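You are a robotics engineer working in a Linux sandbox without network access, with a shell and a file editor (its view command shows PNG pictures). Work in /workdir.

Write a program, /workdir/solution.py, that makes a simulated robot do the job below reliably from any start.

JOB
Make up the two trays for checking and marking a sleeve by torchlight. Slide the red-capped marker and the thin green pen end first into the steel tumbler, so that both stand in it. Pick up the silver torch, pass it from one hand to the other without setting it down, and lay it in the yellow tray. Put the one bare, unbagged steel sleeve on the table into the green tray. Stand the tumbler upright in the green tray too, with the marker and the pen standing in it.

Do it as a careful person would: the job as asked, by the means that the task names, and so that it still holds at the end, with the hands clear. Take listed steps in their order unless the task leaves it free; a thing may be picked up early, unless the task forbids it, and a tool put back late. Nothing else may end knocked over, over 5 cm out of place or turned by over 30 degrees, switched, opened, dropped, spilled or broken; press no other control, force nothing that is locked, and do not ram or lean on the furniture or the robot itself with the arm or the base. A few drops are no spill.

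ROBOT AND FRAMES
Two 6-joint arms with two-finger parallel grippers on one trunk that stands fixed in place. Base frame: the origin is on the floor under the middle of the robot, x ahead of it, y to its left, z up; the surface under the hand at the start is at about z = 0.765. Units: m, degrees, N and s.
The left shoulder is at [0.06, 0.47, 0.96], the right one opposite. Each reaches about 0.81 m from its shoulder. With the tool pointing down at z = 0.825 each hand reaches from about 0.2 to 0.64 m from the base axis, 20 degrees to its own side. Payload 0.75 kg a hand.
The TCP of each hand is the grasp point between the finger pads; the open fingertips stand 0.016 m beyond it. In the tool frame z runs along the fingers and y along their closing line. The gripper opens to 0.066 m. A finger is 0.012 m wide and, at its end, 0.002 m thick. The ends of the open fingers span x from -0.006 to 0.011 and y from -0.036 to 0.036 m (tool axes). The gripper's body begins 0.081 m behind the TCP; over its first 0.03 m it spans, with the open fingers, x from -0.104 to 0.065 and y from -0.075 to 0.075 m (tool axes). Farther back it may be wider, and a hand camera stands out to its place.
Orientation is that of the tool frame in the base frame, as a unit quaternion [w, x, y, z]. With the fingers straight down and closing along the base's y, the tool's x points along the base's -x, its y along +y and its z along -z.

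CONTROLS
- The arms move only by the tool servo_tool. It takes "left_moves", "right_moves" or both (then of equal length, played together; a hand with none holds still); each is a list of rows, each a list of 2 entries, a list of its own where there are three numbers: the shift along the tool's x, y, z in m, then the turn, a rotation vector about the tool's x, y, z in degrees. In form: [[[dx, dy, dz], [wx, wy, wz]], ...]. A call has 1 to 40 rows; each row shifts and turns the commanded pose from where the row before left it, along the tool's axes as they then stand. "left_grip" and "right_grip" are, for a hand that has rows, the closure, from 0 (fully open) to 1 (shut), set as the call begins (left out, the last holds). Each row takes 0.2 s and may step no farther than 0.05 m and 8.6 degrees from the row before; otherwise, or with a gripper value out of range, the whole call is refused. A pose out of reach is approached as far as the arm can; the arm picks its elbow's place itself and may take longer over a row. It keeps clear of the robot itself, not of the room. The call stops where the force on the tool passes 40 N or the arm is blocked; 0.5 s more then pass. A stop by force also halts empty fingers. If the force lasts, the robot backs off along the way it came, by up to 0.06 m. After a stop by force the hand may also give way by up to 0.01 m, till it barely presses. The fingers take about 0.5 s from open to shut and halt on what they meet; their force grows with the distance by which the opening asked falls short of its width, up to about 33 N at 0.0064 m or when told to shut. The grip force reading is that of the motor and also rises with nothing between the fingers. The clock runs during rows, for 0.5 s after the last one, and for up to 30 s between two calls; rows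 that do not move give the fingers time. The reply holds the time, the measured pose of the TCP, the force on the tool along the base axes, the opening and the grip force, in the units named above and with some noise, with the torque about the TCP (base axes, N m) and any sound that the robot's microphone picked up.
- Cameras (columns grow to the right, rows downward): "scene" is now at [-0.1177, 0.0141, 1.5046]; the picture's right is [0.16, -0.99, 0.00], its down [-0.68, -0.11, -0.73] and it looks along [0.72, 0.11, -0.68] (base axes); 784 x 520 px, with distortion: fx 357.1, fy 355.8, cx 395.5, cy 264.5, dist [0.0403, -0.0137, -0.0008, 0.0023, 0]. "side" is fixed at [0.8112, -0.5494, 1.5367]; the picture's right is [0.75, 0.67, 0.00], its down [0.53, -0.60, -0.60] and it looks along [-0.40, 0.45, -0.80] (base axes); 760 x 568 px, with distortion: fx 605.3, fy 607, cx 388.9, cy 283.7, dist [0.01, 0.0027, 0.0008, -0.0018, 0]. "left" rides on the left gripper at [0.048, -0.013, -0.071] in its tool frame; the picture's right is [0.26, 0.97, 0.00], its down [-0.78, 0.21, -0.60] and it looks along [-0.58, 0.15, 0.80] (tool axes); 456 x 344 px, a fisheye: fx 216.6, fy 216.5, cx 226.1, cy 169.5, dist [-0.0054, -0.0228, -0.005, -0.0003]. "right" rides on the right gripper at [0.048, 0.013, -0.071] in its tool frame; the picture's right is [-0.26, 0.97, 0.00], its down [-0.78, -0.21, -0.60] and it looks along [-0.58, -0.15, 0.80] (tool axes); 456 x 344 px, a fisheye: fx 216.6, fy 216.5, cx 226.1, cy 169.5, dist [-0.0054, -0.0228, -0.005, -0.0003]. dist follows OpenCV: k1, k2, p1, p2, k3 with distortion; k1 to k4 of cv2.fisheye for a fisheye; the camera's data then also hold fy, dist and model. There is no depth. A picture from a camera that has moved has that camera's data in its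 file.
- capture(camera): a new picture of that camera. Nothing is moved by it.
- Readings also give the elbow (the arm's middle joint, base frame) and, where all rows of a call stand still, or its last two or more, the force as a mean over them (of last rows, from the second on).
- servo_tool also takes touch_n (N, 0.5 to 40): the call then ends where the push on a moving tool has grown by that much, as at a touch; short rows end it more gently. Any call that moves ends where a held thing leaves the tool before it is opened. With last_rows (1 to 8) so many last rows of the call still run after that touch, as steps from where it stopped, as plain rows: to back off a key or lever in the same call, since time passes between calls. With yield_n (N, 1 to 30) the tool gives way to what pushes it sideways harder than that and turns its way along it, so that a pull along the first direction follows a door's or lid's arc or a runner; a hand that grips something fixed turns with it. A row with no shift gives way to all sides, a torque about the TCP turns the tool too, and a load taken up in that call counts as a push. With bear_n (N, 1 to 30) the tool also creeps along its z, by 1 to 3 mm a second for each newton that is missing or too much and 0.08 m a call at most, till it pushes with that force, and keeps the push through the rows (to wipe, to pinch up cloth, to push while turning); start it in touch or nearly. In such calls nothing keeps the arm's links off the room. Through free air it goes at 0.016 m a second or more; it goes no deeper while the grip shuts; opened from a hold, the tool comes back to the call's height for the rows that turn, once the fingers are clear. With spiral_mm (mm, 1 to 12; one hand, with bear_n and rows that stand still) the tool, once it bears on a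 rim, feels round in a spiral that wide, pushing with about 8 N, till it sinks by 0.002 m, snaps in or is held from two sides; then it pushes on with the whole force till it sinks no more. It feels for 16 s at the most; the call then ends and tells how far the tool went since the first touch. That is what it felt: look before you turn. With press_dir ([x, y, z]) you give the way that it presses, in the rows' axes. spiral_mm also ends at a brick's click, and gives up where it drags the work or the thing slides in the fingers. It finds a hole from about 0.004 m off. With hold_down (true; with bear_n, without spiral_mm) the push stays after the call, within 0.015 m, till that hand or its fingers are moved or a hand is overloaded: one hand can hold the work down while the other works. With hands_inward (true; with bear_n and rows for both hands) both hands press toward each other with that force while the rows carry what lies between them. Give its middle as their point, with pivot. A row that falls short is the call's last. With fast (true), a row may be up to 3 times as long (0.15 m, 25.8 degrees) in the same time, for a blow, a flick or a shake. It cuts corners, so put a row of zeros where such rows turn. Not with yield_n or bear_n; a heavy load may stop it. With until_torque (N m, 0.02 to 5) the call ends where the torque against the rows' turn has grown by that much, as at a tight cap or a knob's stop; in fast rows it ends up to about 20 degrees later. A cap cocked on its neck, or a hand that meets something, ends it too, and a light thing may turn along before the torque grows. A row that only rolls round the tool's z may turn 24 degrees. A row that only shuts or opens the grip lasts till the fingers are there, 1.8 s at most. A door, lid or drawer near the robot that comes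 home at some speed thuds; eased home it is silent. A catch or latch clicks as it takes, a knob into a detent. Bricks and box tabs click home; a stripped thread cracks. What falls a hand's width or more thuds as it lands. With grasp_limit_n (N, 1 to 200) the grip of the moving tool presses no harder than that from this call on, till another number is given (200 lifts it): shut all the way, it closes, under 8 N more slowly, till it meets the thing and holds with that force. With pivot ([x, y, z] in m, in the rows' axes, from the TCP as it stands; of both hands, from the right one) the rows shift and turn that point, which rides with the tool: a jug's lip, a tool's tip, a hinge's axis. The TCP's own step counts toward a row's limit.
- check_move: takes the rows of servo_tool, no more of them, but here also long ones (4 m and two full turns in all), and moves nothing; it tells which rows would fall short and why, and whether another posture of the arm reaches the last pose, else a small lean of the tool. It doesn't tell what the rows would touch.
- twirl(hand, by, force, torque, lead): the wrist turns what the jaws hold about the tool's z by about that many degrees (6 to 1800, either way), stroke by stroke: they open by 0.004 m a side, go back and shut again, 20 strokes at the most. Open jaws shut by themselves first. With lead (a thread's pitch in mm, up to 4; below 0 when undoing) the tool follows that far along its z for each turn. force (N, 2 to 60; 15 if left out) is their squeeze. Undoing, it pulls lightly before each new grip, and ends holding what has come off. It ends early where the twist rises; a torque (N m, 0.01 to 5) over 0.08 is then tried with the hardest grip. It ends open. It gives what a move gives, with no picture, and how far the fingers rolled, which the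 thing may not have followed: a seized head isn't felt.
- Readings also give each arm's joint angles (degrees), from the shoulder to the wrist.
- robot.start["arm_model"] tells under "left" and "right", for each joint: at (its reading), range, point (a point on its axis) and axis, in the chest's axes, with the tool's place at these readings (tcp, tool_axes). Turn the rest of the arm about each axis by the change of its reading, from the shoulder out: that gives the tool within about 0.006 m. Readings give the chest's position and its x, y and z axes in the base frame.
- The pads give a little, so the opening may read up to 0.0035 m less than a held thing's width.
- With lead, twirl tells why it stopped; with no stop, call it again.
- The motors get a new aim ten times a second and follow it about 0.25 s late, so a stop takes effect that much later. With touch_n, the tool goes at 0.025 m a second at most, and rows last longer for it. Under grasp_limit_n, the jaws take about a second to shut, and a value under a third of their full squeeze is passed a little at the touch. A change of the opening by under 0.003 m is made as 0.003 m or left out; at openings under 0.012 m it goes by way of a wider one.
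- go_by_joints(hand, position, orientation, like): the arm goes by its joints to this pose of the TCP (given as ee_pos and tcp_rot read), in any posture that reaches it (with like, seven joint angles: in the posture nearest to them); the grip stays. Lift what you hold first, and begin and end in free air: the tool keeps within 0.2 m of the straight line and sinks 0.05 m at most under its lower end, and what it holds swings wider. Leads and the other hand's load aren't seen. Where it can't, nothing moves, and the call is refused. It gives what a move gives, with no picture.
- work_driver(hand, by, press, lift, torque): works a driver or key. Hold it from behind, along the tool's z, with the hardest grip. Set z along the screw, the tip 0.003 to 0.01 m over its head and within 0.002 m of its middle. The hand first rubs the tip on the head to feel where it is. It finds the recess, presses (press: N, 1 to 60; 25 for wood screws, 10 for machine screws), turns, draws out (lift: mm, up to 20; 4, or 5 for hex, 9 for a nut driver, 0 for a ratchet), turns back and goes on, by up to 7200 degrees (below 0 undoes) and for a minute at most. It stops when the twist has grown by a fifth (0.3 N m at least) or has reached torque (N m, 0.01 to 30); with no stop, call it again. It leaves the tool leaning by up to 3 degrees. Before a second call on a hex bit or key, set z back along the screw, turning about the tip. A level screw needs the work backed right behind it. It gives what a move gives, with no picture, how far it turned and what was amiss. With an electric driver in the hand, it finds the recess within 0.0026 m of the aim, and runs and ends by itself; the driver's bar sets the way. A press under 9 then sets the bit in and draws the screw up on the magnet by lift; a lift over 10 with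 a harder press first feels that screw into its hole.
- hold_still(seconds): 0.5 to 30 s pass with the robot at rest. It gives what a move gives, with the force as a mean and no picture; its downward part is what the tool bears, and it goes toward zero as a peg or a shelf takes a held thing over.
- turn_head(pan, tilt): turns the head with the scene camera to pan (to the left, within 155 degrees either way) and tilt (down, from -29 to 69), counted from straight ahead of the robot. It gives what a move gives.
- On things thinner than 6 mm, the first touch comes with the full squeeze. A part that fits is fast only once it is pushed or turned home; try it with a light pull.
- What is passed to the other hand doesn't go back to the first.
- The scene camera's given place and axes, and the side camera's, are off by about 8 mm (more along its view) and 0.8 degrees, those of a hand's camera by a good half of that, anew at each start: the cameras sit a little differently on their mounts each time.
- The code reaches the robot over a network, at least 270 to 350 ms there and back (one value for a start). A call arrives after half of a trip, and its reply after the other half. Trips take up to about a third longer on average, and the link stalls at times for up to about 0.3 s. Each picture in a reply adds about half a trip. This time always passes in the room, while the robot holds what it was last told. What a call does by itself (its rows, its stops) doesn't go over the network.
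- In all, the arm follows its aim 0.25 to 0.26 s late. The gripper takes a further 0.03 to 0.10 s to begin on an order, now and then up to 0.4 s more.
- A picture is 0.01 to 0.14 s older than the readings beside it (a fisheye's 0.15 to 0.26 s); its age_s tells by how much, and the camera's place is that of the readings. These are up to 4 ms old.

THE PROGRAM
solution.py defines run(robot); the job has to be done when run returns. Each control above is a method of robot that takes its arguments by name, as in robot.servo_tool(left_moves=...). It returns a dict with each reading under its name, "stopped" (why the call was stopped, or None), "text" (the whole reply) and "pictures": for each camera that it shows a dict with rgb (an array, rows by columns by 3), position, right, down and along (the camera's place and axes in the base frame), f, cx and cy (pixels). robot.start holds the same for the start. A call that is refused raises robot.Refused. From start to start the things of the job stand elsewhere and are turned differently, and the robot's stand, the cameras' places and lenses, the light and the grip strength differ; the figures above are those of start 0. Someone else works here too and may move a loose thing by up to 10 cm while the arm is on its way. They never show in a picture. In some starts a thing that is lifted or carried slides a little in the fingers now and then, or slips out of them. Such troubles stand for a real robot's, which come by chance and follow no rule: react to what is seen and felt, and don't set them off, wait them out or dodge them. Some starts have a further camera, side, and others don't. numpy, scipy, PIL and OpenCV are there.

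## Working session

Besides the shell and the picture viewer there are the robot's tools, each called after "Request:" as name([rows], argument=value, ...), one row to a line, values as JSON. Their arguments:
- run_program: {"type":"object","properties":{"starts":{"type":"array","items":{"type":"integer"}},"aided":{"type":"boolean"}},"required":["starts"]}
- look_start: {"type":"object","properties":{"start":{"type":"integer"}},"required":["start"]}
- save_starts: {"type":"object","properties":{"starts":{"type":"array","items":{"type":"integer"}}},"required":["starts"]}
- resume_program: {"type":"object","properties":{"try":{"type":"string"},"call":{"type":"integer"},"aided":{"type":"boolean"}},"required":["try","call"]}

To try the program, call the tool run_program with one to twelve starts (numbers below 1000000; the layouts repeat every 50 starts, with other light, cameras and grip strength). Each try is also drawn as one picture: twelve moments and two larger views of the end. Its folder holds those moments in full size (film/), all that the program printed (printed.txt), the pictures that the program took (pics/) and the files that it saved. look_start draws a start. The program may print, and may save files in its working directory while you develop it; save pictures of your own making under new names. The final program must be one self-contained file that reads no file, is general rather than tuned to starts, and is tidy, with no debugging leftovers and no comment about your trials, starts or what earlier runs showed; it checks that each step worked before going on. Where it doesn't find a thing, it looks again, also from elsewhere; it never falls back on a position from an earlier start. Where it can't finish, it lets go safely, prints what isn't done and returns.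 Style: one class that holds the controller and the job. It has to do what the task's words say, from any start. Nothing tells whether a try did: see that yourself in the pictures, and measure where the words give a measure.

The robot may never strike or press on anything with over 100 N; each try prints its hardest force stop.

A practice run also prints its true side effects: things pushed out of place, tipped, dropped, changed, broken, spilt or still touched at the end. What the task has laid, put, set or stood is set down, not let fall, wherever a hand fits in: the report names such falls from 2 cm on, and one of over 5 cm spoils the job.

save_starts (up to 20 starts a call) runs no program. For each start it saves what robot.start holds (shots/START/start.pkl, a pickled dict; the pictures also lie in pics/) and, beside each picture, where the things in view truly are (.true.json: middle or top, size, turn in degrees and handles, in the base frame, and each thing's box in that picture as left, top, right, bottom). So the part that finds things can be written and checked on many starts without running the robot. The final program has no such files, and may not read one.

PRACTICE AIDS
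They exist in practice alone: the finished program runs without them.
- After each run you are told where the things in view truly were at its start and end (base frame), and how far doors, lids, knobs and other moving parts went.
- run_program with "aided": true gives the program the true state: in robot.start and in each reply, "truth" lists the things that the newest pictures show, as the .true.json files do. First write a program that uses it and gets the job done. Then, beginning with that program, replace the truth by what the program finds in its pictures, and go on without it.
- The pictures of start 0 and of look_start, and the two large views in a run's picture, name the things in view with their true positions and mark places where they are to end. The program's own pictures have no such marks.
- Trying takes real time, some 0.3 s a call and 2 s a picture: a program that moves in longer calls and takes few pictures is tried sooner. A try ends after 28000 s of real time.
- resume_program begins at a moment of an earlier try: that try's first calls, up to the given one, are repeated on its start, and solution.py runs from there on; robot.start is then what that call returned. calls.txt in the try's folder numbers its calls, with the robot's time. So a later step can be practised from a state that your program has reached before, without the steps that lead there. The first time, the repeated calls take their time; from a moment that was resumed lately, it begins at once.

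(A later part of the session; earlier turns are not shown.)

```bash
cd /workdir && sed -n 1,370p src/e_job.py
```

```text
# --------------------------------------------------------------------- job

GOALS = {"marker": "tumbler", "pen": "tumbler", "torch": "yellow tray", "sleeve": "green tray", "tumbler": "green tray"}
MIDDLE = "middle of the table"
ATTEMPTS = 6
PARKED = {hand: pose(SHOULDER[hand] + (0.22, 0, 0.10), DOWN) for hand in HANDS}
HEAD_VIEWS = ((0, 48), (-25, 52), (25, 52))
WORK_X, WORK_Y, STORE_X = (0.27, 0.76), (-0.8, 0.8), 0.67
PLATFORM_X, PLATFORM_Z = 0.18, 0.84
# Standard deviations of twists: the errors of a camera's place, and how a hand's error wanders.
HEAD_ERROR = np.r_[0.008, 0.008, 0.008, [1.0 * DEG] * 3]
HAND_ERROR = np.r_[0.004, 0.004, 0.004, [3.0 * DEG] * 3]
HAND_DRIFT = np.r_[0.004, 0.004, 0.004, [1.0 * DEG] * 3]
MOUNT_ERROR = np.r_[0.0045, 0.0035, 0.0045, [0.4 * DEG] * 3]
MODEL_ERROR = np.r_[0.001, 0.001, 0.001, [1.2 * DEG] * 3]


class Setback(Exception):
    """A move or a step did not work; it may on another go."""


class Job:
    """The controller of both arms, what it knows of the table, and the steps of the job."""

    def __init__(self, robot):
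        self.robot, self.reading = robot, robot.start
        self.lag = {hand: (LAG_RISING + LAG_FALLING) / 2 for hand in HANDS}
        self.mount, self.last_view, self.last_posture = {}, {}, {}
        # The filter's state: an error twist for each camera, then x, y and yaw of each thing.
        sizes = {"scene": 6, "left": 6, "right": 6, **dict.fromkeys(SHAPES, 3)}
        self.part = {name: np.arange(end - sizes[name], end) for name, end in zip(sizes, np.cumsum(list(sizes.values())))}
        self.state = np.zeros(sum(sizes.values()))
        self.cov = np.diag(np.r_[HEAD_ERROR, HAND_ERROR, HAND_ERROR, np.ones(3 * len(SHAPES))] ** 2)
        self.resting = set()    # things whose place on the table or in a tray is known
        self.held = {}          # thing: its hand, its pose in the tool's frame, the opening that frees it
        self.standing = {}      # pen: its pose in the tumbler's frame
        self.evidence = {name: np.zeros(len(STANCES[name])) for name in PENS}
        self.relayed = set()
        self.torch_taker = None

    # ------------------------------------------------------- what is where

    def read_pose(self, hand):
        w, *xyz = self.reading[f"{hand}_tcp_rot"]
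        return pose(self.reading[f"{hand}_ee_pos"], Rotation.from_quat([*xyz, w]).as_matrix())

    def tool(self, hand):
        """The tool's true pose, as far as its error is known."""
        return twisted(self.read_pose(hand), self.state[self.part[hand]])

    def angles(self, hand, poses):
        """The joint angles that truly bring the tool to these poses."""
        return joints(hand, twisted(poses, -self.state[self.part[hand]]))

    def opening(self, hand):
        return self.reading[f"{hand}_grip_width"]

    def load(self, hand):
        return next((name for name, hold in self.held.items() if hold.hand == hand), None)

    def known(self):
        return [name for name in SHAPES if name in self.resting or name in self.held or name in self.standing]

    def tray_under(self, point):
        return next((tray for tray in TRAYS if tray in self.resting
                     and (abs(carry(inverse(self.pose_of(tray)), point[None])[0, :2]) < TRAY_FOOT).all()), None)

    def pose_of(self, name):
        if name in self.held:
            return self.tool(self.held[name].hand) @ self.held[name].pose
        if name in self.standing:
            return self.pose_of("tumbler") @ self.standing[name]
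        x, y, yaw = self.state[self.part[name]]
        raised = name not in TRAYS and self.tray_under(vec(x, y, TABLE)) is not None
        return resting(name, x, y, yaw, TABLE + TRAY_FLOOR * raised)

    def skin(self, name):
        """Points on a thing and on all that stands in it, in its own frame."""
        contents = [carry(at, SHAPES[pen].skin) for pen, at in self.standing.items() if name == "tumbler"]
        return np.vstack([SHAPES[name].skin, *contents])

    def note_resting(self, name, at, doubt):
        """Start a thing's place afresh, within doubt metres of that pose."""
        part, heading = self.part[name], at[:2, 2 if name in PENS + ("torch",) else 0]
        self.state[part] = *at[:2, 3], np.arctan2(heading[1], heading[0])
        self.cov[part], self.cov[:, part] = 0, 0
        self.cov[part, part] = np.array([doubt, doubt, 10 * doubt]) ** 2
        self.resting.add(name)

    def is_done(self, name):
        if name in PENS:
            return name in self.standing
        if name not in self.resting or GOALS[name] not in self.resting:
            return False
        skin = carry(inverse(self.pose_of(GOALS[name])) @ self.pose_of(name), SHAPES[name].skin)
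        low = skin[skin[:, 2] < TRAY_HEIGHT]
        return bool((abs(low[:, :2]) < TRAY_RIM).all()) and (name != "torch" or self.torch_taker is not None)

    # ------------------------------------------------------------- looking

    def calibrate(self, hand):
        """Find how the hand's camera sits on its mount from where it sees the open fingers."""
        picture = self.robot.start["pictures"][hand]
        view = analyse(picture)
        view.pose = inverse(self.read_pose(hand)) @ view.pose
        fingers = fit(view, OPEN_FINGERS, np.eye(4), np.diag(MOUNT_ERROR))
        self.mount[hand] = inverse(fingers.pose) @ view.pose if fingers.score > 0.6 else view.pose

    def drift(self, hand):
        """A hand's error changes with its posture: forget as much of it as the arm has moved."""
        posture, part = joints(hand, self.read_pose(hand)), self.part[hand]
        moved = np.linalg.norm((posture - self.last_posture.get(hand, posture)) * (1, 1, 1, 0.5, 0.5, 0.3))
        kept = np.exp(-0.02 - moved / 1.5)
        self.state[part[:3]] *= kept
        self.cov[part[:3]] *= kept
        self.cov[:, part[:3]] *= kept
        self.cov[part, part] += (1 - kept ** 2) * HAND_DRIFT ** 2
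        self.last_posture[hand] = posture

    def aim(self, view):
        """Give the view its camera's pose, as far as the errors are known."""
        if view.camera in HANDS:
            view.pivot = self.tool(view.camera)
            view.pose = view.pivot @ self.mount[view.camera]
        else:
            view.pivot = view.pose = twisted(camera_pose(view.lens), self.state[self.part["scene"]])

    def uncover(self, view, name):
        """Mark the part of the view in which neither hands nor nearer things hide this thing."""
        def away(thing):
            return np.linalg.norm(carry(self.pose_of(thing), SHAPES[thing].skin).mean(0) - view.pose[:3, 3])

        view.free = view.clear.copy()
        for thing in self.known():
            if thing != name and thing not in TRAYS and thing not in self.standing:
                if name not in self.known() or away(thing) < away(name) + 0.1 * (name in TRAYS):
                    hide(view, carry(self.pose_of(thing), SHAPES[thing].skin))

    def take_view(self, camera):
        view = analyse(self.robot.capture(camera=camera)["pictures"][camera])
        view.camera = camera
        if camera in HANDS:
            self.drift(camera)
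        self.aim(view)
        for hand in HANDS:
            for side, sections in itertools.product((-1, 1), (np.s_[:32], np.s_[28:])):
                hide(view, carry(self.tool(hand), finger_points(side, self.opening(hand))[sections]))
            if hand != camera:
                hide(view, carry(self.tool(hand), HAND_BODY))
        view.clear = view.free
        self.last_view[camera] = view
        return view

    def sight_resting(self, view, name, leeway=1.0):
        """Fit a thing near its known place, and let the filter learn from it."""
        at, form = self.pose_of(name), SHAPES[name]
        link = np.zeros((6, len(self.state)))
        link[:, self.part[view.camera]] = -np.eye(6)
        link[:3, self.part[view.camera][3:]] = np.cross(np.eye(3), at[:3, 3] - view.pivot[:3, 3])
        link[[0, 1, 5], self.part[name]] = 1
        depth = 0.012 * (at[:3, 3] - view.pose[:3, 3])
        doubt = link @ self.cov @ link.T + np.diag(MODEL_ERROR ** 2)
        doubt[:3, :3] += np.outer(depth, depth)
        found = fit(view, form, at, leeway * np.linalg.cholesky(doubt).T)
        if found.score < form.sure or found.strain > 4.5:
            return False
        gain = self.cov @ link.T @ np.linalg.inv(np.eye(6) + found.info @ doubt)
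        self.state += gain @ found.pull
        self.cov -= gain @ found.info @ link @ self.cov
        self.cov = (self.cov + self.cov.T) / 2
        self.aim(view)
        return True

    def discover(self, view, name):
        """Search the table, as far as the view shows it well, or only around the thing's known place.
        Sleeves beyond STORE_X are stock."""
        form = SHAPES[name] if name == "tumbler" and self.standing else SHAPES[name].sought
        step = 0.008 + 0.004 * (name in TRAYS)
        x, y = grid(np.arange(WORK_X[0], STORE_X if name == "sleeve" else WORK_X[1], step), np.arange(*WORK_Y, step))
        points = vec(x, y, TABLE + 0.012)
        near = np.linalg.norm(points - view.pose[:3, 3], axis=1) < (0.42 if view.camera in HANDS else 1.3)
        if name in self.resting:
            near &= np.linalg.norm((points - self.pose_of(name)[:3, 3])[:, :2], axis=1) < 0.13
        near &= promising(view, form, points)
        if not near.any():
            return False
        yaws = np.arange(0, form.period, 12) * DEG if form.period else self.state[self.part[name][2:]]
        place, yaw = grid(np.flatnonzero(near), yaws)
        fits = [found for found in search(view, form, resting(name, x[place], y[place], yaw), step)
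                if found.share > 0.55 and found.score > SHAPES[name].sought.sure]
        if fits:
            self.standing.pop(name, None)
            self.note_resting(name, fits[0].pose, 0.02)
        return bool(fits) and self.sight_resting(view, name, 0.1)

    def sight_held(self, view, name):
        """Fit a thing in the fingers, where it may have slid or swung."""
        hold, at = self.held[name], self.pose_of(name)
        tool = self.tool(hold.hand)
        sizes = (0.005, 0.001, 0.004, 0.015, 0.08, 0.015) if hold.hand == view.camera else (0.007,) * 3 + (0.05,) * 3
        spread = np.kron(np.eye(2), tool[:3, :3].T) * np.reshape(sizes, (6, 1))
        spread[:, :3] += np.cross(spread[:, 3:], at[:3, 3] - tool[:3, 3])
        found = fit(view, SHAPES[name], at, spread, partial=True)
        if found.score < SHAPES[name].sure:
            return False
        hold.pose = inverse(tool) @ found.pose
        return True

    def sight_standing(self, view, name):
        """Weigh the stances of a pen in the tumbler, by what shows above the rim and through the mouth."""
        tumbler = self.pose_of("tumbler")
        mouth = Record(lens=view.lens, pose=view.pose, free=np.ones_like(view.free))
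        hide(mouth, carry(tumbler, 0.034 * circle(24) + TUMBLER_HEIGHT * UP), 0)
        view.free = view.clear.copy()
        hide(view, carry(tumbler, SHAPES["tumbler"].skin), 0)
        view.free = np.maximum(view.free, view.clear * (1 - mouth.free))
        score, _ = agreement(view, SHAPES[name], tumbler @ STANCES[name], 1 + (view.camera in HANDS), partial=True)
        if score.max() < SHAPES[name].sure:
            return False
        self.evidence[name] = 0.75 * self.evidence[name] + score
        self.standing[name] = STANCES[name][self.evidence[name].argmax()]
        return True

    def stir(self):
        """The pens in the tumbler may have been moved: earlier views count for little."""
        self.evidence = {name: 0.15 * evidence for name, evidence in self.evidence.items()}

    def look(self, camera, *wanted):
        """Take a picture and better the places of all that it shows. Gives the names of what is seen."""
        view, seen, missing = self.take_view(camera), set(), []
        for name in self.held:
            self.uncover(view, name)
            if (self.held[name].hand == camera or name in wanted) and self.sight_held(view, name):
                seen.add(name)
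        for name in SHAPES:
            if name in self.resting:
                if name in wanted:
                    self.cov[self.part[name], self.part[name]] += np.array([0.003, 0.003, 0.03]) ** 2
                self.uncover(view, name)
                share = self.share(view, name)
                if share > 0.35 and self.sight_resting(view, name):
                    seen.add(name)
                elif share > 0.8 or name in wanted:
                    missing.append(name)
            elif name not in self.known() and name in wanted:
                missing.append(name)
        for name in missing:
            self.uncover(view, name)
            if self.discover(view, name):
                seen.add(name)
        if "tumbler" in seen:
            seen.update(name for name in PENS if name not in self.resting and name not in self.held
                        and self.sight_standing(view, name))
        return seen

    def share(self, view, name):
        at = self.pose_of(name)
        if view.camera in HANDS and np.linalg.norm(at[:3, 3] - view.pose[:3, 3]) > 0.42:
            return 0
        return agreement(view, SHAPES[name], at[None])[1][0]

    def inspect(self, hand, name, near):
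        """Look at a thing from a pose that is shifted from near no more than a good view needs."""
        steps = np.arange(-3, 4) * 0.04
        shifts = vec(*grid(steps, steps, (0, 0.04, 0.08)))
        poses, at = shifted(near, shifts), self.pose_of(name)
        view = self.last_view[hand]
        blank = Record(lens=view.lens, pose=self.mount[hand], free=lens_mask(view.lens))
        for side in (-1, 1):
            hide(blank, finger_points(side, self.opening(hand)), 8)
        if self.load(hand):
            hide(blank, carry(self.held[self.load(hand)].pose, SHAPES[self.load(hand)].skin), 8)
        places = pixels(view.lens, carry(inverse(poses @ self.mount[hand]) @ at, self.skin(name)))
        hidden = 1 - sample(blank.free, places).mean(1)
        costs = 8 * np.linalg.norm(shifts, axis=1) + 6 * hidden + 0.3 * joint_cost(self.angles(hand, poses))
        costs[self.reach_cost(hand, poses[:, None]) > IMPOSSIBLE] = IMPOSSIBLE
        best, _ = cheapest(costs, lambda some: self.passing_cost(hand, poses[some]), 40)
        if best is None:
            raise Setback(f"the {hand} hand finds no place to look at the {name} from")
        self.travel(hand, poses[best])
        return self.look(hand, name)

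    def look_round(self, names, pan, tilt):
        """Look with the head. Gives those of the names that are not seen."""
        if np.abs(np.subtract(self.reading["head pan, tilt"], (pan, tilt))).max() > 1:
            self.reading = self.robot.turn_head(pan=pan, tilt=tilt)
            self.cov[self.part["scene"], self.part["scene"]] += (HEAD_ERROR / 2) ** 2
        seen = self.look("scene", *names)
        return [name for name in names if name not in seen]

    def locate(self, names):
        """See where these things are: with the head, turning it if need be, then with the hands."""
        for hand in HANDS:
            self.park(hand)
        for pan, tilt in HEAD_VIEWS:
            names = self.look_round(names, pan, tilt)
            self.resting.difference_update(names)
            if not names:
                return
        for hand, swing in itertools.product(HANDS, (55, 25, -5)):
            self.park(other(hand))
            axes = about_z(swing * DEG * (1 if hand == "right" else -1))
            self.travel(hand, pose(SHOULDER[hand] + axes @ (0.38, 0, 0.05), axes @ DOWN))
            seen = self.look(hand, *names)
            names = [name for name in names if name not in seen]
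            if not names:
                return
        raise Setback("cannot find the " + " or the ".join(names))

    # -------------------------------------------------------------- moving

    def room(self, hand, points, skip):
        """The least distance from each set of points to the other hand and to the things not skipped."""
        room = np.full(points.shape[:-1], 0.05)
        low, high = points.reshape(-1, 3).min(0) - 0.16, points.reshape(-1, 3).max(0) + 0.16
        for name in self.known():
            at = self.pose_of(name)
            if name not in skip and not (name in self.standing and "tumbler" in skip) \
                    and (low < at[:3, 3]).all() and (at[:3, 3] < high).all():
                room = np.minimum(room, distance(name, at, points) + 0.004 * (name in self.standing))
        partner = self.tool(other(hand))
        if (low - 0.1 < partner[:3, 3]).all() and (partner[:3, 3] < high + 0.1).all():
            tree = cKDTree(carry(partner, hand_points(self.opening(other(hand)))))
            room = np.minimum(room, tree.query(points, distance_upper_bound=0.06)[0] - 0.005)
        return room.min(-1)

    def hand_room(self, hand, poses, gap, skip=()):
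        """The room around the hand at these poses; its fingertips may touch the table."""
        local = hand_points(gap)
        points = carry(poses, local)
        height = points[..., 2] - TABLE + np.maximum(0.013 - 0.6 * (TIP_Z - local[..., 2]), 0)
        platform = np.maximum(points[..., 0] - PLATFORM_X, points[..., 2] - PLATFORM_Z)
        return np.minimum(self.room(hand, points, skip), np.minimum(height, platform).min(-1))

    def passing_cost(self, hand, poses):
        """The cost of bringing the hand, as it is and with its load, through these poses."""
        name = self.load(hand)
        room = self.hand_room(hand, poses, self.opening(hand), [name])
        if name:
            points = carry(poses @ self.held[name].pose, self.skin(name))
            room = np.minimum.reduce([room, self.room(hand, points, [name]), points[..., 2].min(-1) - TABLE])
        return pinch_cost(room, 0.03)

    def reach_cost(self, hand, stations):
        """The cost for the arm of passing each row of tool poses in turn."""
        angles = self.angles(hand, stations)
        return joint_cost(angles).max(-1) + 2 * (np.diff(angles, axis=-2)[..., 3:] ** 2).sum((-1, -2))

    def command(self, hand, rows, gap=None):
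        grip = {} if gap is None else {f"{hand}_grip": float(np.clip(1 - gap / WIDEST, 0, 1))}
        for first in range(0, len(rows), 40):
            self.reading = self.robot.servo_tool(**{f"{hand}_moves": rows[first:first + 40]}, **grip)
            if self.reading["stopped"]:
                self.lag[hand] = (LAG_RISING + LAG_FALLING) / 2
                if "left the tool" in self.reading["stopped"] and self.load(hand):
                    del self.held[self.load(hand)]
                raise Setback(f"the {hand} hand was stopped: {self.reading['stopped']}")

    def press(self, hand, goal, way, beyond, pace):
        """Slide to a pose and that far beyond it along the way, then ease the push off again.
        Gives how far short of the pose the tool has stayed."""
        self.slide(hand, shifted(goal, beyond * way), pace)
        tool = self.tool(hand)
        short = (goal - tool)[:3, 3] @ way
        if short + beyond > 0.004:
            self.command(hand, [[(tool[:3, :3].T @ way * -min(short + beyond - 0.002, 0.04)).tolist(), [0, 0, 0]]])
        return short
```

```bash
cd /workdir && sed -n 371,714p src/e_job.py
```

```text
    def set_grip(self, hand, gap):
        self.command(hand, [[[0, 0, 0], [0, 0, 0]]], gap)

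    def follow(self, hand, via, pace, gap=None):
        """Move through these joint angles, easing in and out, by pace metres a row at most.
        Each joint's command leads it by its lag."""
        path = between(np.vstack([joints(hand, self.read_pose(hand)), via]), np.linspace(0, 1, 300))
        aims = [path[0] - self.lag[hand]]
        for angles, step in zip(path[1:], np.diff(path, axis=0)):
            settled = np.where(step > 0, LAG_RISING, LAG_FALLING)
            self.lag[hand] = settled + (self.lag[hand] - settled) * np.exp(-abs(step) / (0.06 * DEG))
            aims.append(angles - self.lag[hand])
        shifts, turns = row_steps(forward(hand, np.array(aims)))
        rows = np.maximum(np.linalg.norm(shifts, axis=1) / pace, np.linalg.norm(turns, axis=1) / 7.5)
        marks = np.r_[0, np.cumsum(rows)]
        eased = marks[-1] * (1 - np.cos(np.linspace(0, np.pi, int(marks[-1] * np.pi / 2) + 3))) / 2
        self.command(hand, np.stack(row_steps(forward(hand, between(np.array(aims), eased, marks))), 1).tolist(), gap)

    def slide(self, hand, goal, pace=0.015, gap=None):
        """Move the tool to a pose along a straight line."""
        start = self.tool(hand)
        twist = np.r_[goal[:3, 3] - start[:3, 3], turn_of(goal[:3, :3] @ start[:3, :3].T)]
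        via = self.angles(hand, twisted(start, np.linspace(0, 1, 11)[:, None] * twist))
        if np.abs(np.diff(via, axis=0)).max() > 25 * DEG:
            raise Setback(f"the {hand} wrist cannot follow the line")
        self.follow(hand, via[1:], pace, gap)

    def travel(self, hand, goal, gap=None):
        """Move the tool to a pose through free air, rising no higher than it takes to keep clear."""
        ends = np.stack([self.tool(hand), goal])
        upward = UP + 0.3 * unit((SHOULDER[hand] - ends[:, :3, 3]) * (1, 1, 0))
        routes = []
        for top in (0, 0.86, 0.89, 0.92, 0.95, 0.98, 1.02, 1.06):
            raised = shifted(ends, np.maximum(top - ends[:, 2, 3], 0)[:, None] * upward)
            via = self.angles(hand, np.stack([ends[0], *raised, ends[1]]))
            path = between(via, np.r_[np.linspace(0, 1, 6), np.linspace(1, 2, 30), np.linspace(2, 3, 6)] / 3)
            poses = twisted(forward(hand, path), self.state[self.part[hand]])
            steps = np.linalg.norm(np.diff(poses[:, :3, 3], axis=0), axis=1) + 0.03 * abs(np.diff(path, axis=0)).max(1)
            cost = steps @ (1 + 4 * self.passing_cost(hand, poses[1:])) + 0.03 * joint_cost(via).sum()
            routes.append((cost, top, via))
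        self.follow(hand, min(routes)[2][1:], 0.03 if self.load(hand) else 0.04, gap)

    def park(self, hand):
        if np.linalg.norm(self.tool(hand)[:3, 3] - PARKED[hand][:3, 3]) > 0.04:
            self.travel(hand, PARKED[hand])

    def draw_in(self, hand):
        """Park from the start, before the table is known: in towards the shoulder first, then round."""
        start, parked = joints(hand, self.read_pose(hand)), joints(hand, PARKED[hand])
        self.follow(hand, [np.r_[start[0], parked[1:5], start[5]], parked], 0.04, WIDEST)

    # ------------------------------------------------------------ planning

    def targets(self, name, goal):
        """Poses in which a thing may be set down at a goal, their costs, and how high above it starts."""
        if goal == "tumbler":
            towards, lean, aside, end = grid(np.arange(24) * 15 * DEG, DEG * np.array([5, 11, 16]), (-1, 0, 1), (-1, 1))
            aside = aside * (0.016 - SHAPES[name].rest[2, 3]) * bool(self.standing)
            foot = (about_z(towards) @ vec(-0.04 * np.tan(lean), aside, 0)[..., None])[..., 0]
            poses = self.pose_of(goal) @ in_tumbler(name, foot, towards, lean, end)
            outward = np.cos(towards + self.state[self.part[goal][2]])
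            return Record(poses=poses, cost=0.2 * (end > 0) + 0.6 * (1 - outward), rise=0.11)
        if goal == MIDDLE:
            x, y, yaw = grid(np.arange(0.38, 0.52, 0.025), np.arange(-6, 7) * 0.025, np.arange(12) * 30 * DEG)
            poses = resting(name, x, y, yaw)
            points = carry(poses, SHAPES[name].skin)
            cost = 25 * (np.hypot(x - SHOULDER["left"][0], abs(y) + SHOULDER["left"][1]) - 0.56)
            for thing in self.resting - {name}:
                margin = 0.11 if thing == "tumbler" else 0.05
                cost += pinch_cost(distance(thing, self.pose_of(thing), points).min(1), margin)
            cost += IMPOSSIBLE * np.array([self.tray_under(at[:3, 3]) is not None for at in poses])
            best = np.argsort(cost)[:240]
            return Record(poses=poses[best], cost=cost[best], rise=0.055)
        if name == "torch":
            aside, yaw, roll = grid((-0.02, -0.01, 0, 0.01, 0.02), (0, np.pi), np.arange(48) * 7.5 * DEG)
            poses = resting(name, 0, aside, yaw, TRAY_FLOOR) @ pose(0 * UP, about_z(roll))
            return Record(poses=self.pose_of(goal) @ poses, cost=15 * abs(aside), rise=0.055)
        along, yaw = grid(np.array([-1, 1]) * (0.040 if name == "sleeve" else 0.043), np.arange(24) * 15 * DEG)
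        cost = np.zeros(len(yaw))
        if name == "sleeve":
            far_end = carry(self.pose_of(goal), vec(-along, 0, 0))
            cost = 20 * np.maximum(np.min([np.linalg.norm((far_end - at)[:, :2], axis=1) for at in SHOULDER.values()], 0) - 0.55, 0)
        return Record(poses=self.pose_of(goal) @ resting(name, along, 0, yaw, TRAY_FLOOR), cost=cost, rise=0.055)

    def put_costs(self, hand, name, targets, grips):
        """The arm's cost for each grip (rows) at each target (columns), and the tool's poses there."""
        tools = targets.poses @ grips[:, None]
        costs = np.full(tools.shape[:2], IMPOSSIBLE)
        upright = tools[..., 2, 2] < (-0.7 if name == "torch" else 0)
        ends = tools[upright]
        costs[upright] = self.reach_cost(hand, np.stack([shifted(ends, targets.rise * UP), ends, backed(ends, 0.07)], 1))
        return costs + targets.cost, tools

    def plan_put(self, hand, name, goal, grips, gaps, grip_costs):
        """The best way to set a thing down with one of these grips, or None."""
        targets = self.targets(name, goal)
        costs, tools = self.put_costs(hand, name, targets, grips)
        costs += grip_costs[:, None] + self.detour(hand, tools) * (self.load(hand) == name)

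        def crowding(some):
            grip, target = np.unravel_index(some, costs.shape)
            ends, rises = tools[grip, target], targets.rise * np.array([0, 0.2, 0.5, 1])[:, None] * UP
            stations = np.stack([shifted(ends, rises[1]), ends, backed(ends, 0.02), backed(ends, 0.05)], 1)
            load = carry(shifted(targets.poses[target][:, None], rises), SHAPES[name].skin)
            return (pinch_cost(self.hand_room(hand, stations, gaps[grip][:, None], [name]).min(1), 0.012)
                    + pinch_cost(self.room(hand, load, [name]).min(1) + 0.002, 0.012))

        best, cost = cheapest(costs.ravel(), crowding)
        if best is None:
            return None
        grip, target = np.unravel_index(best, costs.shape)
        return Record(hand=hand, cost=cost, grip=grip, end=tools[grip, target], rise=targets.rise)

    def detour(self, hand, poses):
        """A small cost for being far from the arm's present posture, so that plans stay put."""
        return 0.25 * np.abs(self.angles(hand, poses) - joints(hand, self.read_pose(hand))).sum(-1)

    def plan_pick(self, hand, name, goal):
        """The best grasp of a thing from which the hand can also set it down at the goal, or None."""
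        grasps = TAKE_OVER if name in self.held else GRASPS[name]
        grips = grasps.poses
        if name in self.held:
            facing = inverse(self.held[name].pose)[:2, 2]
            grips = pose(0 * UP, about_z(np.arctan2(facing[1], facing[0]))) @ grips
        ends = self.pose_of(name) @ grips
        stations = np.stack([backed(ends, by) for by in (0.07, 0.03, 0.012, 0)] + [shifted(ends, 0.05 * UP)], 1)
        costs = grasps.cost + self.reach_cost(hand, stations) + self.detour(hand, ends)
        some = np.flatnonzero(costs < IMPOSSIBLE)
        if len(some):
            costs[some] += pinch_cost(self.hand_room(hand, stations[some, :4], grasps.gap[some, None]).min(1), 0.012)
        some = np.argsort(costs)[:min(120, (costs < IMPOSSIBLE).sum())]
        if not len(some):
            return None
        put = self.plan_put(hand, name, goal, grips[some], grasps.gap[some], costs[some]) if goal \
            else Record(grip=0, cost=costs[some[0]])
        if put is None:
            return None
        best = some[put.grip]
        return Record(hand=hand, cost=put.cost, end=ends[best], grip=grips[best], gap=grasps.gap[best])

    def plan_carry(self, name, goal, hands=HANDS):
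        """The best pick by any of these hands, or None."""
        plans = [self.plan_pick(hand, name, goal) for hand in hands]
        return min(filter(None, plans), key=lambda plan: plan.cost, default=None)

    def plan_pass(self, giver):
        """The tool's pose in which the giver best offers the torch: low, level and in the clear."""
        taker, hold = other(giver), self.held["torch"]
        facing = inverse(hold.pose)[:2, 2]
        own_roll = pose(0 * UP, about_z(np.arctan2(facing[1], facing[0])))
        x, y, z, yaw, back, roll = grid((0.36, 0.40, 0.44, 0.48), np.arange(-3, 4) * 0.04, (0.84, 0.88, 0.92, 0.97),
                                        DEG * np.array([-25, 0, 25]), (0, np.pi), DEG * np.array([-65, -50, 50, 65]))
        poses = pose(vec(x, y, z), about_z(yaw + back) @ about_y(np.pi / 2) @ about_z(roll))
        offers = poses @ inverse(own_roll) @ inverse(hold.pose)
        costs = 12 * (z - 0.84) + self.reach_cost(giver, np.stack([offers, backed(offers, 0.07)], 1))
        some = np.flatnonzero(costs < IMPOSSIBLE)
        takes = poses[some, None] @ TAKE_OVER.poses
        later = self.put_costs(taker, "torch", self.targets("torch", GOALS["torch"]), TAKE_OVER.poses)[0].min(1)
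        taking = self.reach_cost(taker, np.stack([backed(takes, 0.07), takes], 2)) + TAKE_OVER.cost + later
        taking[takes[..., 2, 2] > -0.2] = IMPOSSIBLE
        takes = takes[np.arange(len(some)), taking.argmin(1)]

        def crowding(few):
            stations = np.stack([takes[few], backed(takes[few], 0.07)], 1)
            return (pinch_cost(self.hand_room(taker, stations, WIDEST, ["torch"]).min(1), 0.03)
                    + self.passing_cost(giver, offers[some[few]])
                    + pinch_cost(self.hand_room(giver, backed(offers[some[few]], 0.06), WIDEST, ["torch"]), 0.02))

        best, _ = cheapest(costs[some] + taking.min(1), crowding) if len(some) else (None, None)
        if best is None:
            raise Setback("there is no room to pass the torch")
        return offers[some[best]]

    # --------------------------------------------------------------- steps

    def approach(self, hand, name, goal):
        """Close in on a thing, looking and planning anew, till a close look leaves the grasp as planned."""
        plan = self.plan_pick(hand, name, goal)
        for stand_off in (0.15, 0.065, 0.065, 0.065, 0.065)[name in self.held:]:
            if plan and name not in self.inspect(hand, name, backed(plan.end, stand_off)):
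                raise Setback(f"the {name} is not where it was")
            earlier, plan = plan, self.plan_pick(hand, name, goal)
            if plan is None:
                raise Setback(f"the {hand} hand finds no grasp of the {name}")
            if stand_off < 0.1 and alike(earlier.end, plan.end, 0.03, 25 * DEG):
                return plan
        raise Setback(f"the {hand} hand does not get settled before the {name}")

    def grasp(self, hand, name, goal):
        """Close the fingers on a thing. Gives the record of the hold."""
        if self.opening(hand) < WIDEST - 0.004:
            self.set_grip(hand, WIDEST)
        plan = self.approach(hand, name, goal)
        if not alike(self.tool(hand), backed(plan.end, 0.06), 0.03, 25 * DEG):
            self.set_grip(hand, plan.gap)
            self.travel(hand, backed(plan.end, 0.06))
        self.slide(hand, backed(plan.end, 0.035), 0.02, plan.gap)
        if self.press(hand, plan.end, plan.end[:3, 2], 0.003 * (name in PENS), 0.01) > 0.008:
            raise Setback(f"the {hand} hand met something before the {name}")
        self.stir()
        self.set_grip(hand, 0)
        least, most = GRIP_WIDTHS[name]
        if not least <= self.opening(hand) <= most:
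            raise Setback(f"the {hand} hand closed to {self.opening(hand):.3f} m on the {name}")
        return Record(hand=hand, pose=inverse(plan.grip), gap=plan.gap)

    def pick(self, hand, name, goal):
        self.held[name] = self.grasp(hand, name, goal)
        self.resting.discard(name)
        self.slide(hand, shifted(self.tool(hand), 0.05 * UP))
        if name not in self.look(hand):
            raise Setback(f"the {name} did not come up with the {hand} hand")

    def pass_torch(self):
        giver = self.held["torch"].hand
        taker = other(giver)
        self.travel(giver, self.plan_pass(giver))
        if "torch" not in self.look(giver):
            raise Setback(f"the torch is no longer in the {giver} hand")
        self.held["torch"] = self.grasp(taker, "torch", GOALS["torch"])
        self.torch_taker = taker
        self.set_grip(giver, WIDEST)
        self.slide(giver, backed(self.tool(giver), 0.07))
        self.park(giver)
        if "torch" not in self.look(taker):
            raise Setback(f"the torch did not stay in the {taker} hand")

    def put(self, name, goal):
        """Set the held thing down at the goal, let go, draw back and look whether it is there."""
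        hold = self.held[name]
        hand = hold.hand

        def plan_now():
            plan = self.plan_put(hand, name, goal, inverse(hold.pose)[None], np.array([hold.gap]), np.zeros(1))
            if plan is None:
                raise Setback(f"the {hand} hand finds no way to set the {name} down")
            return plan, shifted(plan.end, plan.rise * UP)

        plan, above = plan_now()
        for _ in range(3 * (goal != MIDDLE)):
            expected = self.pose_of(goal)
            seen = self.inspect(hand, goal, above)
            if not {name, goal} <= seen:
                raise Setback(f"the {hand} hand does not see the {goal if name in seen else name}")
            plan, above = plan_now()
            if np.linalg.norm((self.pose_of(goal) - expected)[:3, 3]) < 0.03:
                break
        self.travel(hand, above)
        self.slide(hand, shifted(plan.end, (plan.rise - 0.012) * UP), 0.01)
        if self.press(hand, plan.end, -UP, 0.003 * (name not in PENS), 0.012) > 0.015:
            raise Setback(f"the {name} met something on its way down")
        self.release(name, goal)
        if goal != MIDDLE and name not in self.inspect(hand, "tumbler" if name in PENS else name, self.tool(hand)):
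            raise Setback(f"the {name} is not seen in the {goal}")

    def release(self, name, goal):
        at, hold = self.pose_of(name), self.held.pop(name)
        self.stir()
        if goal == "tumbler":
            self.standing[name] = inverse(self.pose_of(goal)) @ at
            apart = (STANCES[name] - self.standing[name])[:, :3]
            self.evidence[name] = -np.linalg.norm(apart[..., 2], axis=1) - 10 * np.linalg.norm(apart[..., 3], axis=1)
            self.evidence[name] *= 0.3
        else:
            self.note_resting(name, at, 0.005)
        self.set_grip(hold.hand, hold.gap)
        self.slide(hold.hand, backed(self.tool(hold.hand), 0.07))
        self.set_grip(hold.hand, WIDEST)

    def advance(self, name):
        """Take the next step that brings a thing nearer to its goal."""
        goal = GOALS[name]
        if name not in self.held:
            self.locate([name, goal])
        elif goal not in self.known():
            self.locate([goal])
        if self.is_done(name):
            return
        if name == "torch" and self.torch_taker is None:
            if name not in self.held:
                giver = "left" if self.pose_of(name)[1, 3] > self.pose_of(goal)[1, 3] else "right"
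                if not self.plan_pick(giver, name, None):
                    return self.relay(name)
                self.pick(giver, name, None)
            self.pass_torch()
        if name not in self.held:
            plan = self.plan_carry(name, goal, [self.torch_taker] if name == "torch" else HANDS)
            if plan is None:
                return self.relay(name)
            self.pick(plan.hand, name, goal)
        self.put(name, goal)

    def relay(self, name):
        """Move a thing to where both hands reach it, or the tumbler if a pen lies there already."""
        if name in PENS and name in self.relayed:
            name = "tumbler"
        self.relayed.add(name)
        plan = self.plan_carry(name, MIDDLE)
        if plan is None:
            raise Setback(f"neither hand can take the {name}")
        self.pick(plan.hand, name, MIDDLE)
        self.put(name, MIDDLE)

    def recover(self):
        """After a setback: open empty hands, draw back, and check what the hands still hold."""
        for hand in HANDS:
            name = self.load(hand)
            if np.linalg.norm(self.tool(hand)[:3, 3] - PARKED[hand][:3, 3]) < 0.04 and not name:
                continue
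            if name and (self.opening(hand) < GRIP_WIDTHS[name][0] or name not in self.look(hand)):
                del self.held[name]
                name = None
            if name:
                self.slide(hand, shifted(self.tool(hand), 0.04 * UP))
            else:
                self.set_grip(hand, max(self.opening(hand), 0.03))
                self.slide(hand, backed(self.tool(hand), 0.05))

    def deliver(self, name):
        for _ in range(ATTEMPTS):
            if self.is_done(name):
                return
            try:
                self.advance(name)
            except Setback as setback:
                print(f"Setback: {setback}.")
                self.recover()

    def run(self):
        for hand in HANDS:
            self.calibrate(hand)
            self.last_view[hand] = analyse(self.robot.start["pictures"][hand])
        for hand in HANDS:
            self.draw_in(hand)
        self.locate(list(SHAPES))
        for name in GOALS:
            self.deliver(name)
        for hand in HANDS:
            self.park(hand)
        print("Not done:", [name for name in GOALS if not self.is_done(name)])


def run(robot):
    Job(robot).run()
```

```bash
cd /workdir && for f in build.sh ed.py mock.py lg.sh sh.sh rp.py hm.py hm2.py orc.py; do echo "--- $f"; cat $f; done; ls runs
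```

```text
--- build.sh
#!/bin/bash
# build.sh [dev]
cd /workdir; cat src/a_base.py src/b_shapes.py src/c_vision.py src/d_arms.py src/e_job.py > sol.py
if [ "$1" = dev ]; then cat sol.py src/z_dev.py > solution.py; elif [ "$1" = final ]; then cp sol.py solution.py; fi
--- ed.py
def sub(f,a,b,c=1):
    f={'A':'src/a_base.py','B':'src/b_shapes.py','V':'src/c_vision.py','D':'src/d_arms.py','J':'src/e_job.py','Z':'src/z_dev.py'}.get(f,f)
    s=open(f).read(); assert s.count(a)>=1,(f,a); assert c==0 or s.count(a)==1,('many',a); open(f,'w').write(s.replace(a,b))
def cut(f,start,end,new):
    f={'A':'src/a_base.py','B':'src/b_shapes.py','V':'src/c_vision.py','D':'src/d_arms.py','J':'src/e_job.py','Z':'src/z_dev.py'}.get(f,f)
    s=open(f).read(); assert s.count(start)==1,(start,s.count(start)); i=s.index(start); j=s.index(end,i+len(start)) if end else len(s); open(f,'w').write(s[:i]+new+s[j:])
--- mock.py
from ev0 import *
import sol
VERB=len(sys.argv)>2
class Refused(Exception): pass
class Mock:
    Refused=Refused
    def __init__(s,st):
        s.start=pickle.load(open(f'shots/{st}/start.pkl','rb')); s.T=start_truth(st); s.r={k:v for k,v in s.start.items() if k!='pictures'}; s.t=0; s.n=0; s.cmd={}; s.min={}
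    def turn_head(s,pan,tilt): s.r=dict(s.r); s.r['head pan, tilt']=[pan,tilt]; return s.r
    def servo_tool(s,**k):
        j=s.job; s.r=dict(s.r); s.n+=1
        for h in HANDS:
            if h+'_moves' not in k: continue
            rows=np.array(k[h+'_moves'],float); s.t+=.2*len(rows)+.9
            assert np.linalg.norm(rows[:,0],axis=1).max()<=.05 and np.linalg.norm(rows[:,1],axis=1).max()<=8.6,rows
            if h not in s.cmd: s.cmd[h]=forward(h,joints(h,j.read_pose(h))-(LAG_RISING+LAG_FALLING)/2)
            P=[]
            for d,w in rows: s.cmd[h]=s.cmd[h]@pose(d,turn(w*DEG)); P.append(s.cmd[h])
            q=joints(h,np.array(P))+j.lag[h]; P=forward(h,q)
            s.min['q']=min(s.min.get('q',(99,)),(round(np.minimum(q-LOWEST,HIGHEST-q).min()/DEG),int(np.minimum(q-LOWEST,HIGHEST-q).min(0).argmin()),j.now))
            if j.known() and j.free:
                n=j.load(h); room=j.hand_room(h,P,j.opening(h),[n])
                if n: room=np.minimum(room,j.room(h,carry(P@j.held[n].pose,j.skin(n)),[n]))
                k0=room.argmin(); room=room.min()
                if room<.012 and VERB: print('   ',round(room*1000),j.now,h[0],j.why,f'{k0}/{len(P)}',n,P[k0][:3,3].round(3).tolist())
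                s.min['room']=min(s.min.get('room',(99,)),(round(room*1000),j.now,h[0],j.why,f'{k0}/{len(P)}',bool(n)))
            s.r[h+'_ee_pos']=P[-1][:3,3]; s.r[h+'_tcp_rot']=np.roll(Rotation.from_matrix(P[-1][:3,:3]).as_quat(),1)
            if h+'_grip' in k:
                g=k[h+'_grip']; s.r[h+'_grip_width']=(1-g)*WIDEST if g<1 else np.mean(GRIP_WIDTHS[j.want])
        return s.r
class MJ(Job):
    now='';free=0
    def __init__(s,r): super().__init__(r); r.job=s; s.out=[]; s.looks=0
    def calibrate(s,h): s.mount[h]=inverse(s.read_pose(h))@camera_pose(s.robot.start['pictures'][h])
    def look(s,camera,*wanted):
        s.looks+=1
        if camera=='scene':
            for n in SHAPES:
                if n not in s.known(): s.note_resting(n,s.robot.T[n],.01)
        return set(s.known())
    def travel(s,*a,**k): s.free=1; s.why=sys._getframe(1).f_code.co_name+'<'+sys._getframe(2).f_code.co_name; super().travel(*a,**k); s.free=0
    def grasp(s,h,n,g): s.want=n; s.now=n; return super().grasp(h,n,g)
    def approach(s,h,n,g):
        p=super().approach(h,n,g); s.out.append(f"{h[0].upper()}:{n[:4]}{'>M' if g==MIDDLE else ''} {p.cost:.1f}"); return p
    def release(s,n,g): s.robot.T[n]=s.pose_of(n); super().release(n,g)
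if __name__=='__main__':
  import traceback
  for st in eval(sys.argv[1]):
    r=Mock(st); j=MJ(r); t0=time.time()
    sol.print=lambda *a: j.out.append(' '.join(map(str,a)))
    try: j.run()
    except Exception: j.out.append(traceback.format_exc()[-500:])
    print(st,' | '.join(j.out).replace('Not done: []',''),r.min,f'n{r.n} l{j.looks} T{r.t:.0f} cpu{time.time()-t0:.0f}',flush=True)
--- lg.sh
#!/bin/bash
# lg.sh run from to : compact log
awk -v a=${2:-0} -v b=${3:-9999} '{n=substr($1,2)+0} n>=a && n<=b' runs/$1*/log.txt | sed -e 's/np.float64//g; s/; the commanded pose.*//; s/<run_path>.//; s/, /,/g; s/  */ /g' | cut -c1-${4:-200}
--- sh.sh
#!/bin/bash
# sh.sh run cols scale start:n ...
R=$1; C=$2; S=$3; shift 3; F=""
for a in "$@"; do s=${a%:*}; n=${a#*:}; ./lg.sh ${R}_start$s $n $n 170 | grep -v RECOVER | sed "s/^/$s/"; F="$F $(ls runs/${R}_start$s/o$(printf %03d $n)*)"; done
python3 mont.py v/a.png $C $S $F
--- rp.py
"""replay helpers"""
from ev0 import *
import sol,os,types
class Unp(pickle.Unpickler): pass
def runs(pat): return sorted(d for p in pat.split(',') for d in glob.glob(f'runs/{p}*') if os.path.exists(d+'/rec.pkl'))
def recs(d):
    R=pickle.load(open(d+'/rec.pkl','rb')); F=sorted(f for f in glob.glob(d+'/pics/*.png') if '/000_' not in f)
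    for r,f in zip(R,F):
        assert r['camera'] in f,(r['n'],f); r['file']=f; r['run']=d[5:]
    return R
def picture(r): return dict(r['pic'],rgb=cv2.imread(r['file'])[...,::-1].copy())
def true_pose(n,t,like=None):
    c=np.array(t['centre'])
    if n in PENS:
        if c[2]<0.78: return resting(n,*c[:2],t['yaw']*DEG)
        return None
    if n=='torch': return resting(n,*c[:2],t['yaw']*DEG,TABLE+.002*(c[2]>9)) if c[2]<.79 else None
    h=SHAPES[n].walls[-1,0]/2
    return resting(n,*c[:2],t['yaw']*DEG,TABLE if c[2]-h<.7665 else c[2]-h) if c[2]-h<.772 and t['tilt']<5 else None
class Fake:
    Refused=Exception
    def __init__(s,r): s.r=r; s.start=None
    def capture(s,camera): return {'pictures':{camera:picture(s.r)}}
def job_at(r,cls=Job):
    j=cls(Fake(r))
    for k,v in pickle.loads(r['before']).items(): setattr(j,k,v)
    return j
--- hm.py
from rp import *
def jac(h,q):
    P=forward(h,q); Q=forward(h,q+1e-5*np.eye(6))
    return np.hstack([(Q-P)[:,:3,3],turn_of(Q[:,:3,:3]@P[:3,:3].T)]).T/1e-5
def skew(r): return np.cross(np.eye(3),r)   # skew(r)@e = e x r  (transposed)
def data(d,h):
    D=[]
    for o in pickle.load(open(d+'/orc.pkl','rb')):
        if o['hand']!=h: continue
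        if o['k']:
            P0=np.diag(np.r_[[.008]*3,[2*DEG]*3]**2); 
            D.append((o,np.eye(6),o['x'],o['cov']+np.diag(np.r_[[.001]*3,[.3*DEG]*3]**2)))
        if 'miss' in o:
            H=np.hstack([np.eye(3),np.cross(np.eye(3),o['lever']).T]); D.append((o,H,o['miss'],np.eye(3)*.003**2))
    return D
def basis(name,h,o):
    q=o['q']; J=jac(h,q); r=o['read'][:3,3]-SHOULDER[h]; R=o['read'][:3,:3]
    B={'twist':np.diag(np.r_[[.004]*3,[3*DEG]*3]),'joint':J*DEG*np.array([1.5,1.5,2,4,4,4]),
       'base':np.vstack([np.hstack([np.eye(3)*.002,np.cross(np.eye(3),r).T*.3*DEG]),np.hstack([np.zeros((3,3)),np.eye(3)*.3*DEG])]),
       'tool':np.kron(np.eye(2),R)*np.r_[[.002]*3,[.5*DEG]*3],
       'gain':J*DEG*.5*(q-DEG*np.array([-40 if h=='left' else 40,35,80,0,65,0]))}
    return np.hstack([B[k] for k in name.split('+')])
if __name__=='__main__':
  for d in runs(sys.argv[1]):
    for h in HANDS:
        D=data(d,h); line=f'{d[5:]} {h[0]} n{len(D)}'
        if len(D)<6: continue
        for name in('twist','joint','joint+base+tool','joint+base+tool+gain'):
            A=np.vstack([np.linalg.solve(np.linalg.cholesky(C),H@basis(name,h,o)) for o,H,y,C in D]); b=np.concatenate([np.linalg.solve(np.linalg.cholesky(C),y) for o,H,y,C in D])
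            w=np.linalg.solve(A.T@A+np.eye(A.shape[1]),A.T@b)
            ms=[np.linalg.norm(y-H@basis(name,h,o)@w)*1000 for o,H,y,C in D if len(y)==3]
            line+=f' | {np.sqrt(np.mean((A@w-b)**2)):.2f} m{np.mean(ms):.1f},{np.max(ms):.0f}'
            if name=='joint': dq=w*np.array([1.5,1.5,2,4,4,4])
        print(line,dq.round(1))
--- hm2.py
from hm import *
from scipy.optimize import minimize
SETS=[(d,h,data(d,h)) for d in runs(sys.argv[1]) for h in HANDS]; SETS=[s for s in SETS if len(s[2])>5 and not(s[0].endswith('010_start81') and s[1]=='right')]
PRE=[]
MASS={None:0,'marker':0,'pen':0,'torch':.15,'sleeve':.4,'tumbler':.15}
for d,h,D in SETS:
    H=np.vstack([x[1] for x in D]); y=np.concatenate([x[2] for x in D]); idx=np.concatenate([[k]*len(x[2]) for k,x in enumerate(D)])
    from scipy.linalg import block_diag
    C=block_diag(*[x[3] for x in D]); J=np.vstack([x[1]@jac(h,x[0]['q']) for x in D]); T=np.vstack([x[1]@np.kron(np.eye(2),x[0]['read'][:3,:3]) for x in D])
    Q=np.array([x[0]['q'] for x in D])[idx]; dist=np.linalg.norm((Q[:,None]-Q[None])*(1,1,1,.5,.5,.3),axis=-1)
    def feat(o):
        q=o['q']; J=jac(h,o['q']); up=.3*np.sin(q[1]+ELBOW_OFFSET); fo=.3*np.sin(q[1]+q[2]); to=-J[2,4]
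        return np.stack([J[:,1]*(up+.7*fo-.45),J[:,2]*(fo-.28),J[:,4]*to,J[:,3]*-J[2,3],-(J@J[2])*MASS[o['load']],np.eye(6)[2]*.1],1)
    F=np.vstack([x[1]@feat(x[0]) for x in D]); PRE.append((h,H,y,C,J,T,dist,F))
def nll(p,show=False,usef=True):
    sp,sr,dp,dr,tp,tr,L,rx,rz=np.exp(p); A=0;b=0;c=0;tot=0
    for h,H,y,C,J,T,dist,F in PRE:
        Ji=np.linalg.inv(jac(h,joints(h,pose(SHOULDER[h]+(rx,0,-rz),DOWN)))); P=Ji@np.diag(np.r_[[sp*.001]*3,[sr*DEG]*3]**2)@Ji.T
        K=C+J@P@J.T+(H@np.diag(np.r_[[dp*.001]*3,[dr*DEG]*3]**2)@H.T)*np.exp(-dist/L)+T@np.diag(np.r_[[tp*.001]*3,[tr*DEG]*3]**2)@T.T
        Lc=np.linalg.cholesky(K); yy=np.linalg.solve(Lc,y); FF=np.linalg.solve(Lc,F); tot+=np.log(np.diag(Lc)).sum(); A=A+FF.T@FF; b=b+FF.T@yy; c+=yy@yy
    w=np.linalg.solve(A,b)*usef
    if show: print('w',w/DEG,'+-',np.sqrt(np.diag(np.linalg.inv(A)))/DEG,'gain',b@w/2)
    return tot+(c-b@w)/2
r=minimize(nll,np.log([3,2.5,3,.5,1.5,.4,1.5,.48,.12]),args=(False,False),method='Nelder-Mead',options=dict(maxfev=300)); print(np.exp(r.x),r.fun); nll(r.x,True)
--- orc.py
"""oracle hand errors: fit the camera to the true things"""
from rp import *
def one(r):
    j=job_at(r); h=r['camera']; v=j.take_view(h); read=j.read_pose(h); T={n:true_pose(n,t) for n,t in r['truth'].items()}
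    for n in j.held: j.held[n].pose=inverse(r['tool'][j.held[n].hand])@r['at'][n] if n in r['at'] else j.held[n].pose
    T={n:t for n,t in T.items() if t is not None and n not in j.held and n in r['seen'] and n not in j.standing}
    x=np.r_[(r['tool'][h]-read)[:3,3],turn_of(r['tool'][h][:3,:3]@read[:3,:3].T)]
    out=dict(run=r['run'],n=r['n'],hand=h,q=joints(h,read),read=read,est=x.copy(),load=j.load(h),k=0)
    if j.load(h) in r['seen'] and j.load(h) in r['truth']:
        n=j.load(h); c=carry(read@j.held[n].pose,np.array([[0,0,SHAPES[n].walls[[0,-1],0].mean()]]))[0]
        out['lever']=c-read[:3,3]; out['miss']=r['truth'][n]['centre']-c
    for n,t in T.items(): j.note_resting(n,t,.0004); j.cov[j.part[n][2],j.part[n][2]]=.006**2
    p=j.part[h]; j.cov[p]=0; j.cov[:,p]=0; j.cov[p,p]=np.r_[[.008]*3,[2*DEG]*3]**2
    j.state[p]=x; j.state[p[:2]]-=np.mean([(r['at'][n]-t)[:2,3] for n,t in T.items()],0) if T else 0; j.aim(v)
    for n in T:
        j.uncover(v,n); out['k']+=j.sight_resting(v,n)
    out['x']=j.state[p].copy(); out['cov']=j.cov[np.ix_(p,p)].copy()
    return out
if __name__=='__main__':
    from multiprocessing import Pool
    for d in runs(sys.argv[1]):
        with Pool(2) as P: O=P.map(one,[r for r in recs(d) if r['camera'] in HANDS])
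        pickle.dump(O,open(d+'/orc.pkl','wb'))
003_start0
004_start0
004_start1
004_start6
005_start6
006_start36
007_start0
007_start39
008_start51
008_start52
008_start53
008_start54
008_start55
008_start56
008_start57
008_start58
008_start59
008_start60
008_start61
008_start62
009_start4
010_start50
010_start52
010_start62
010_start71
010_start81
010_start89
```

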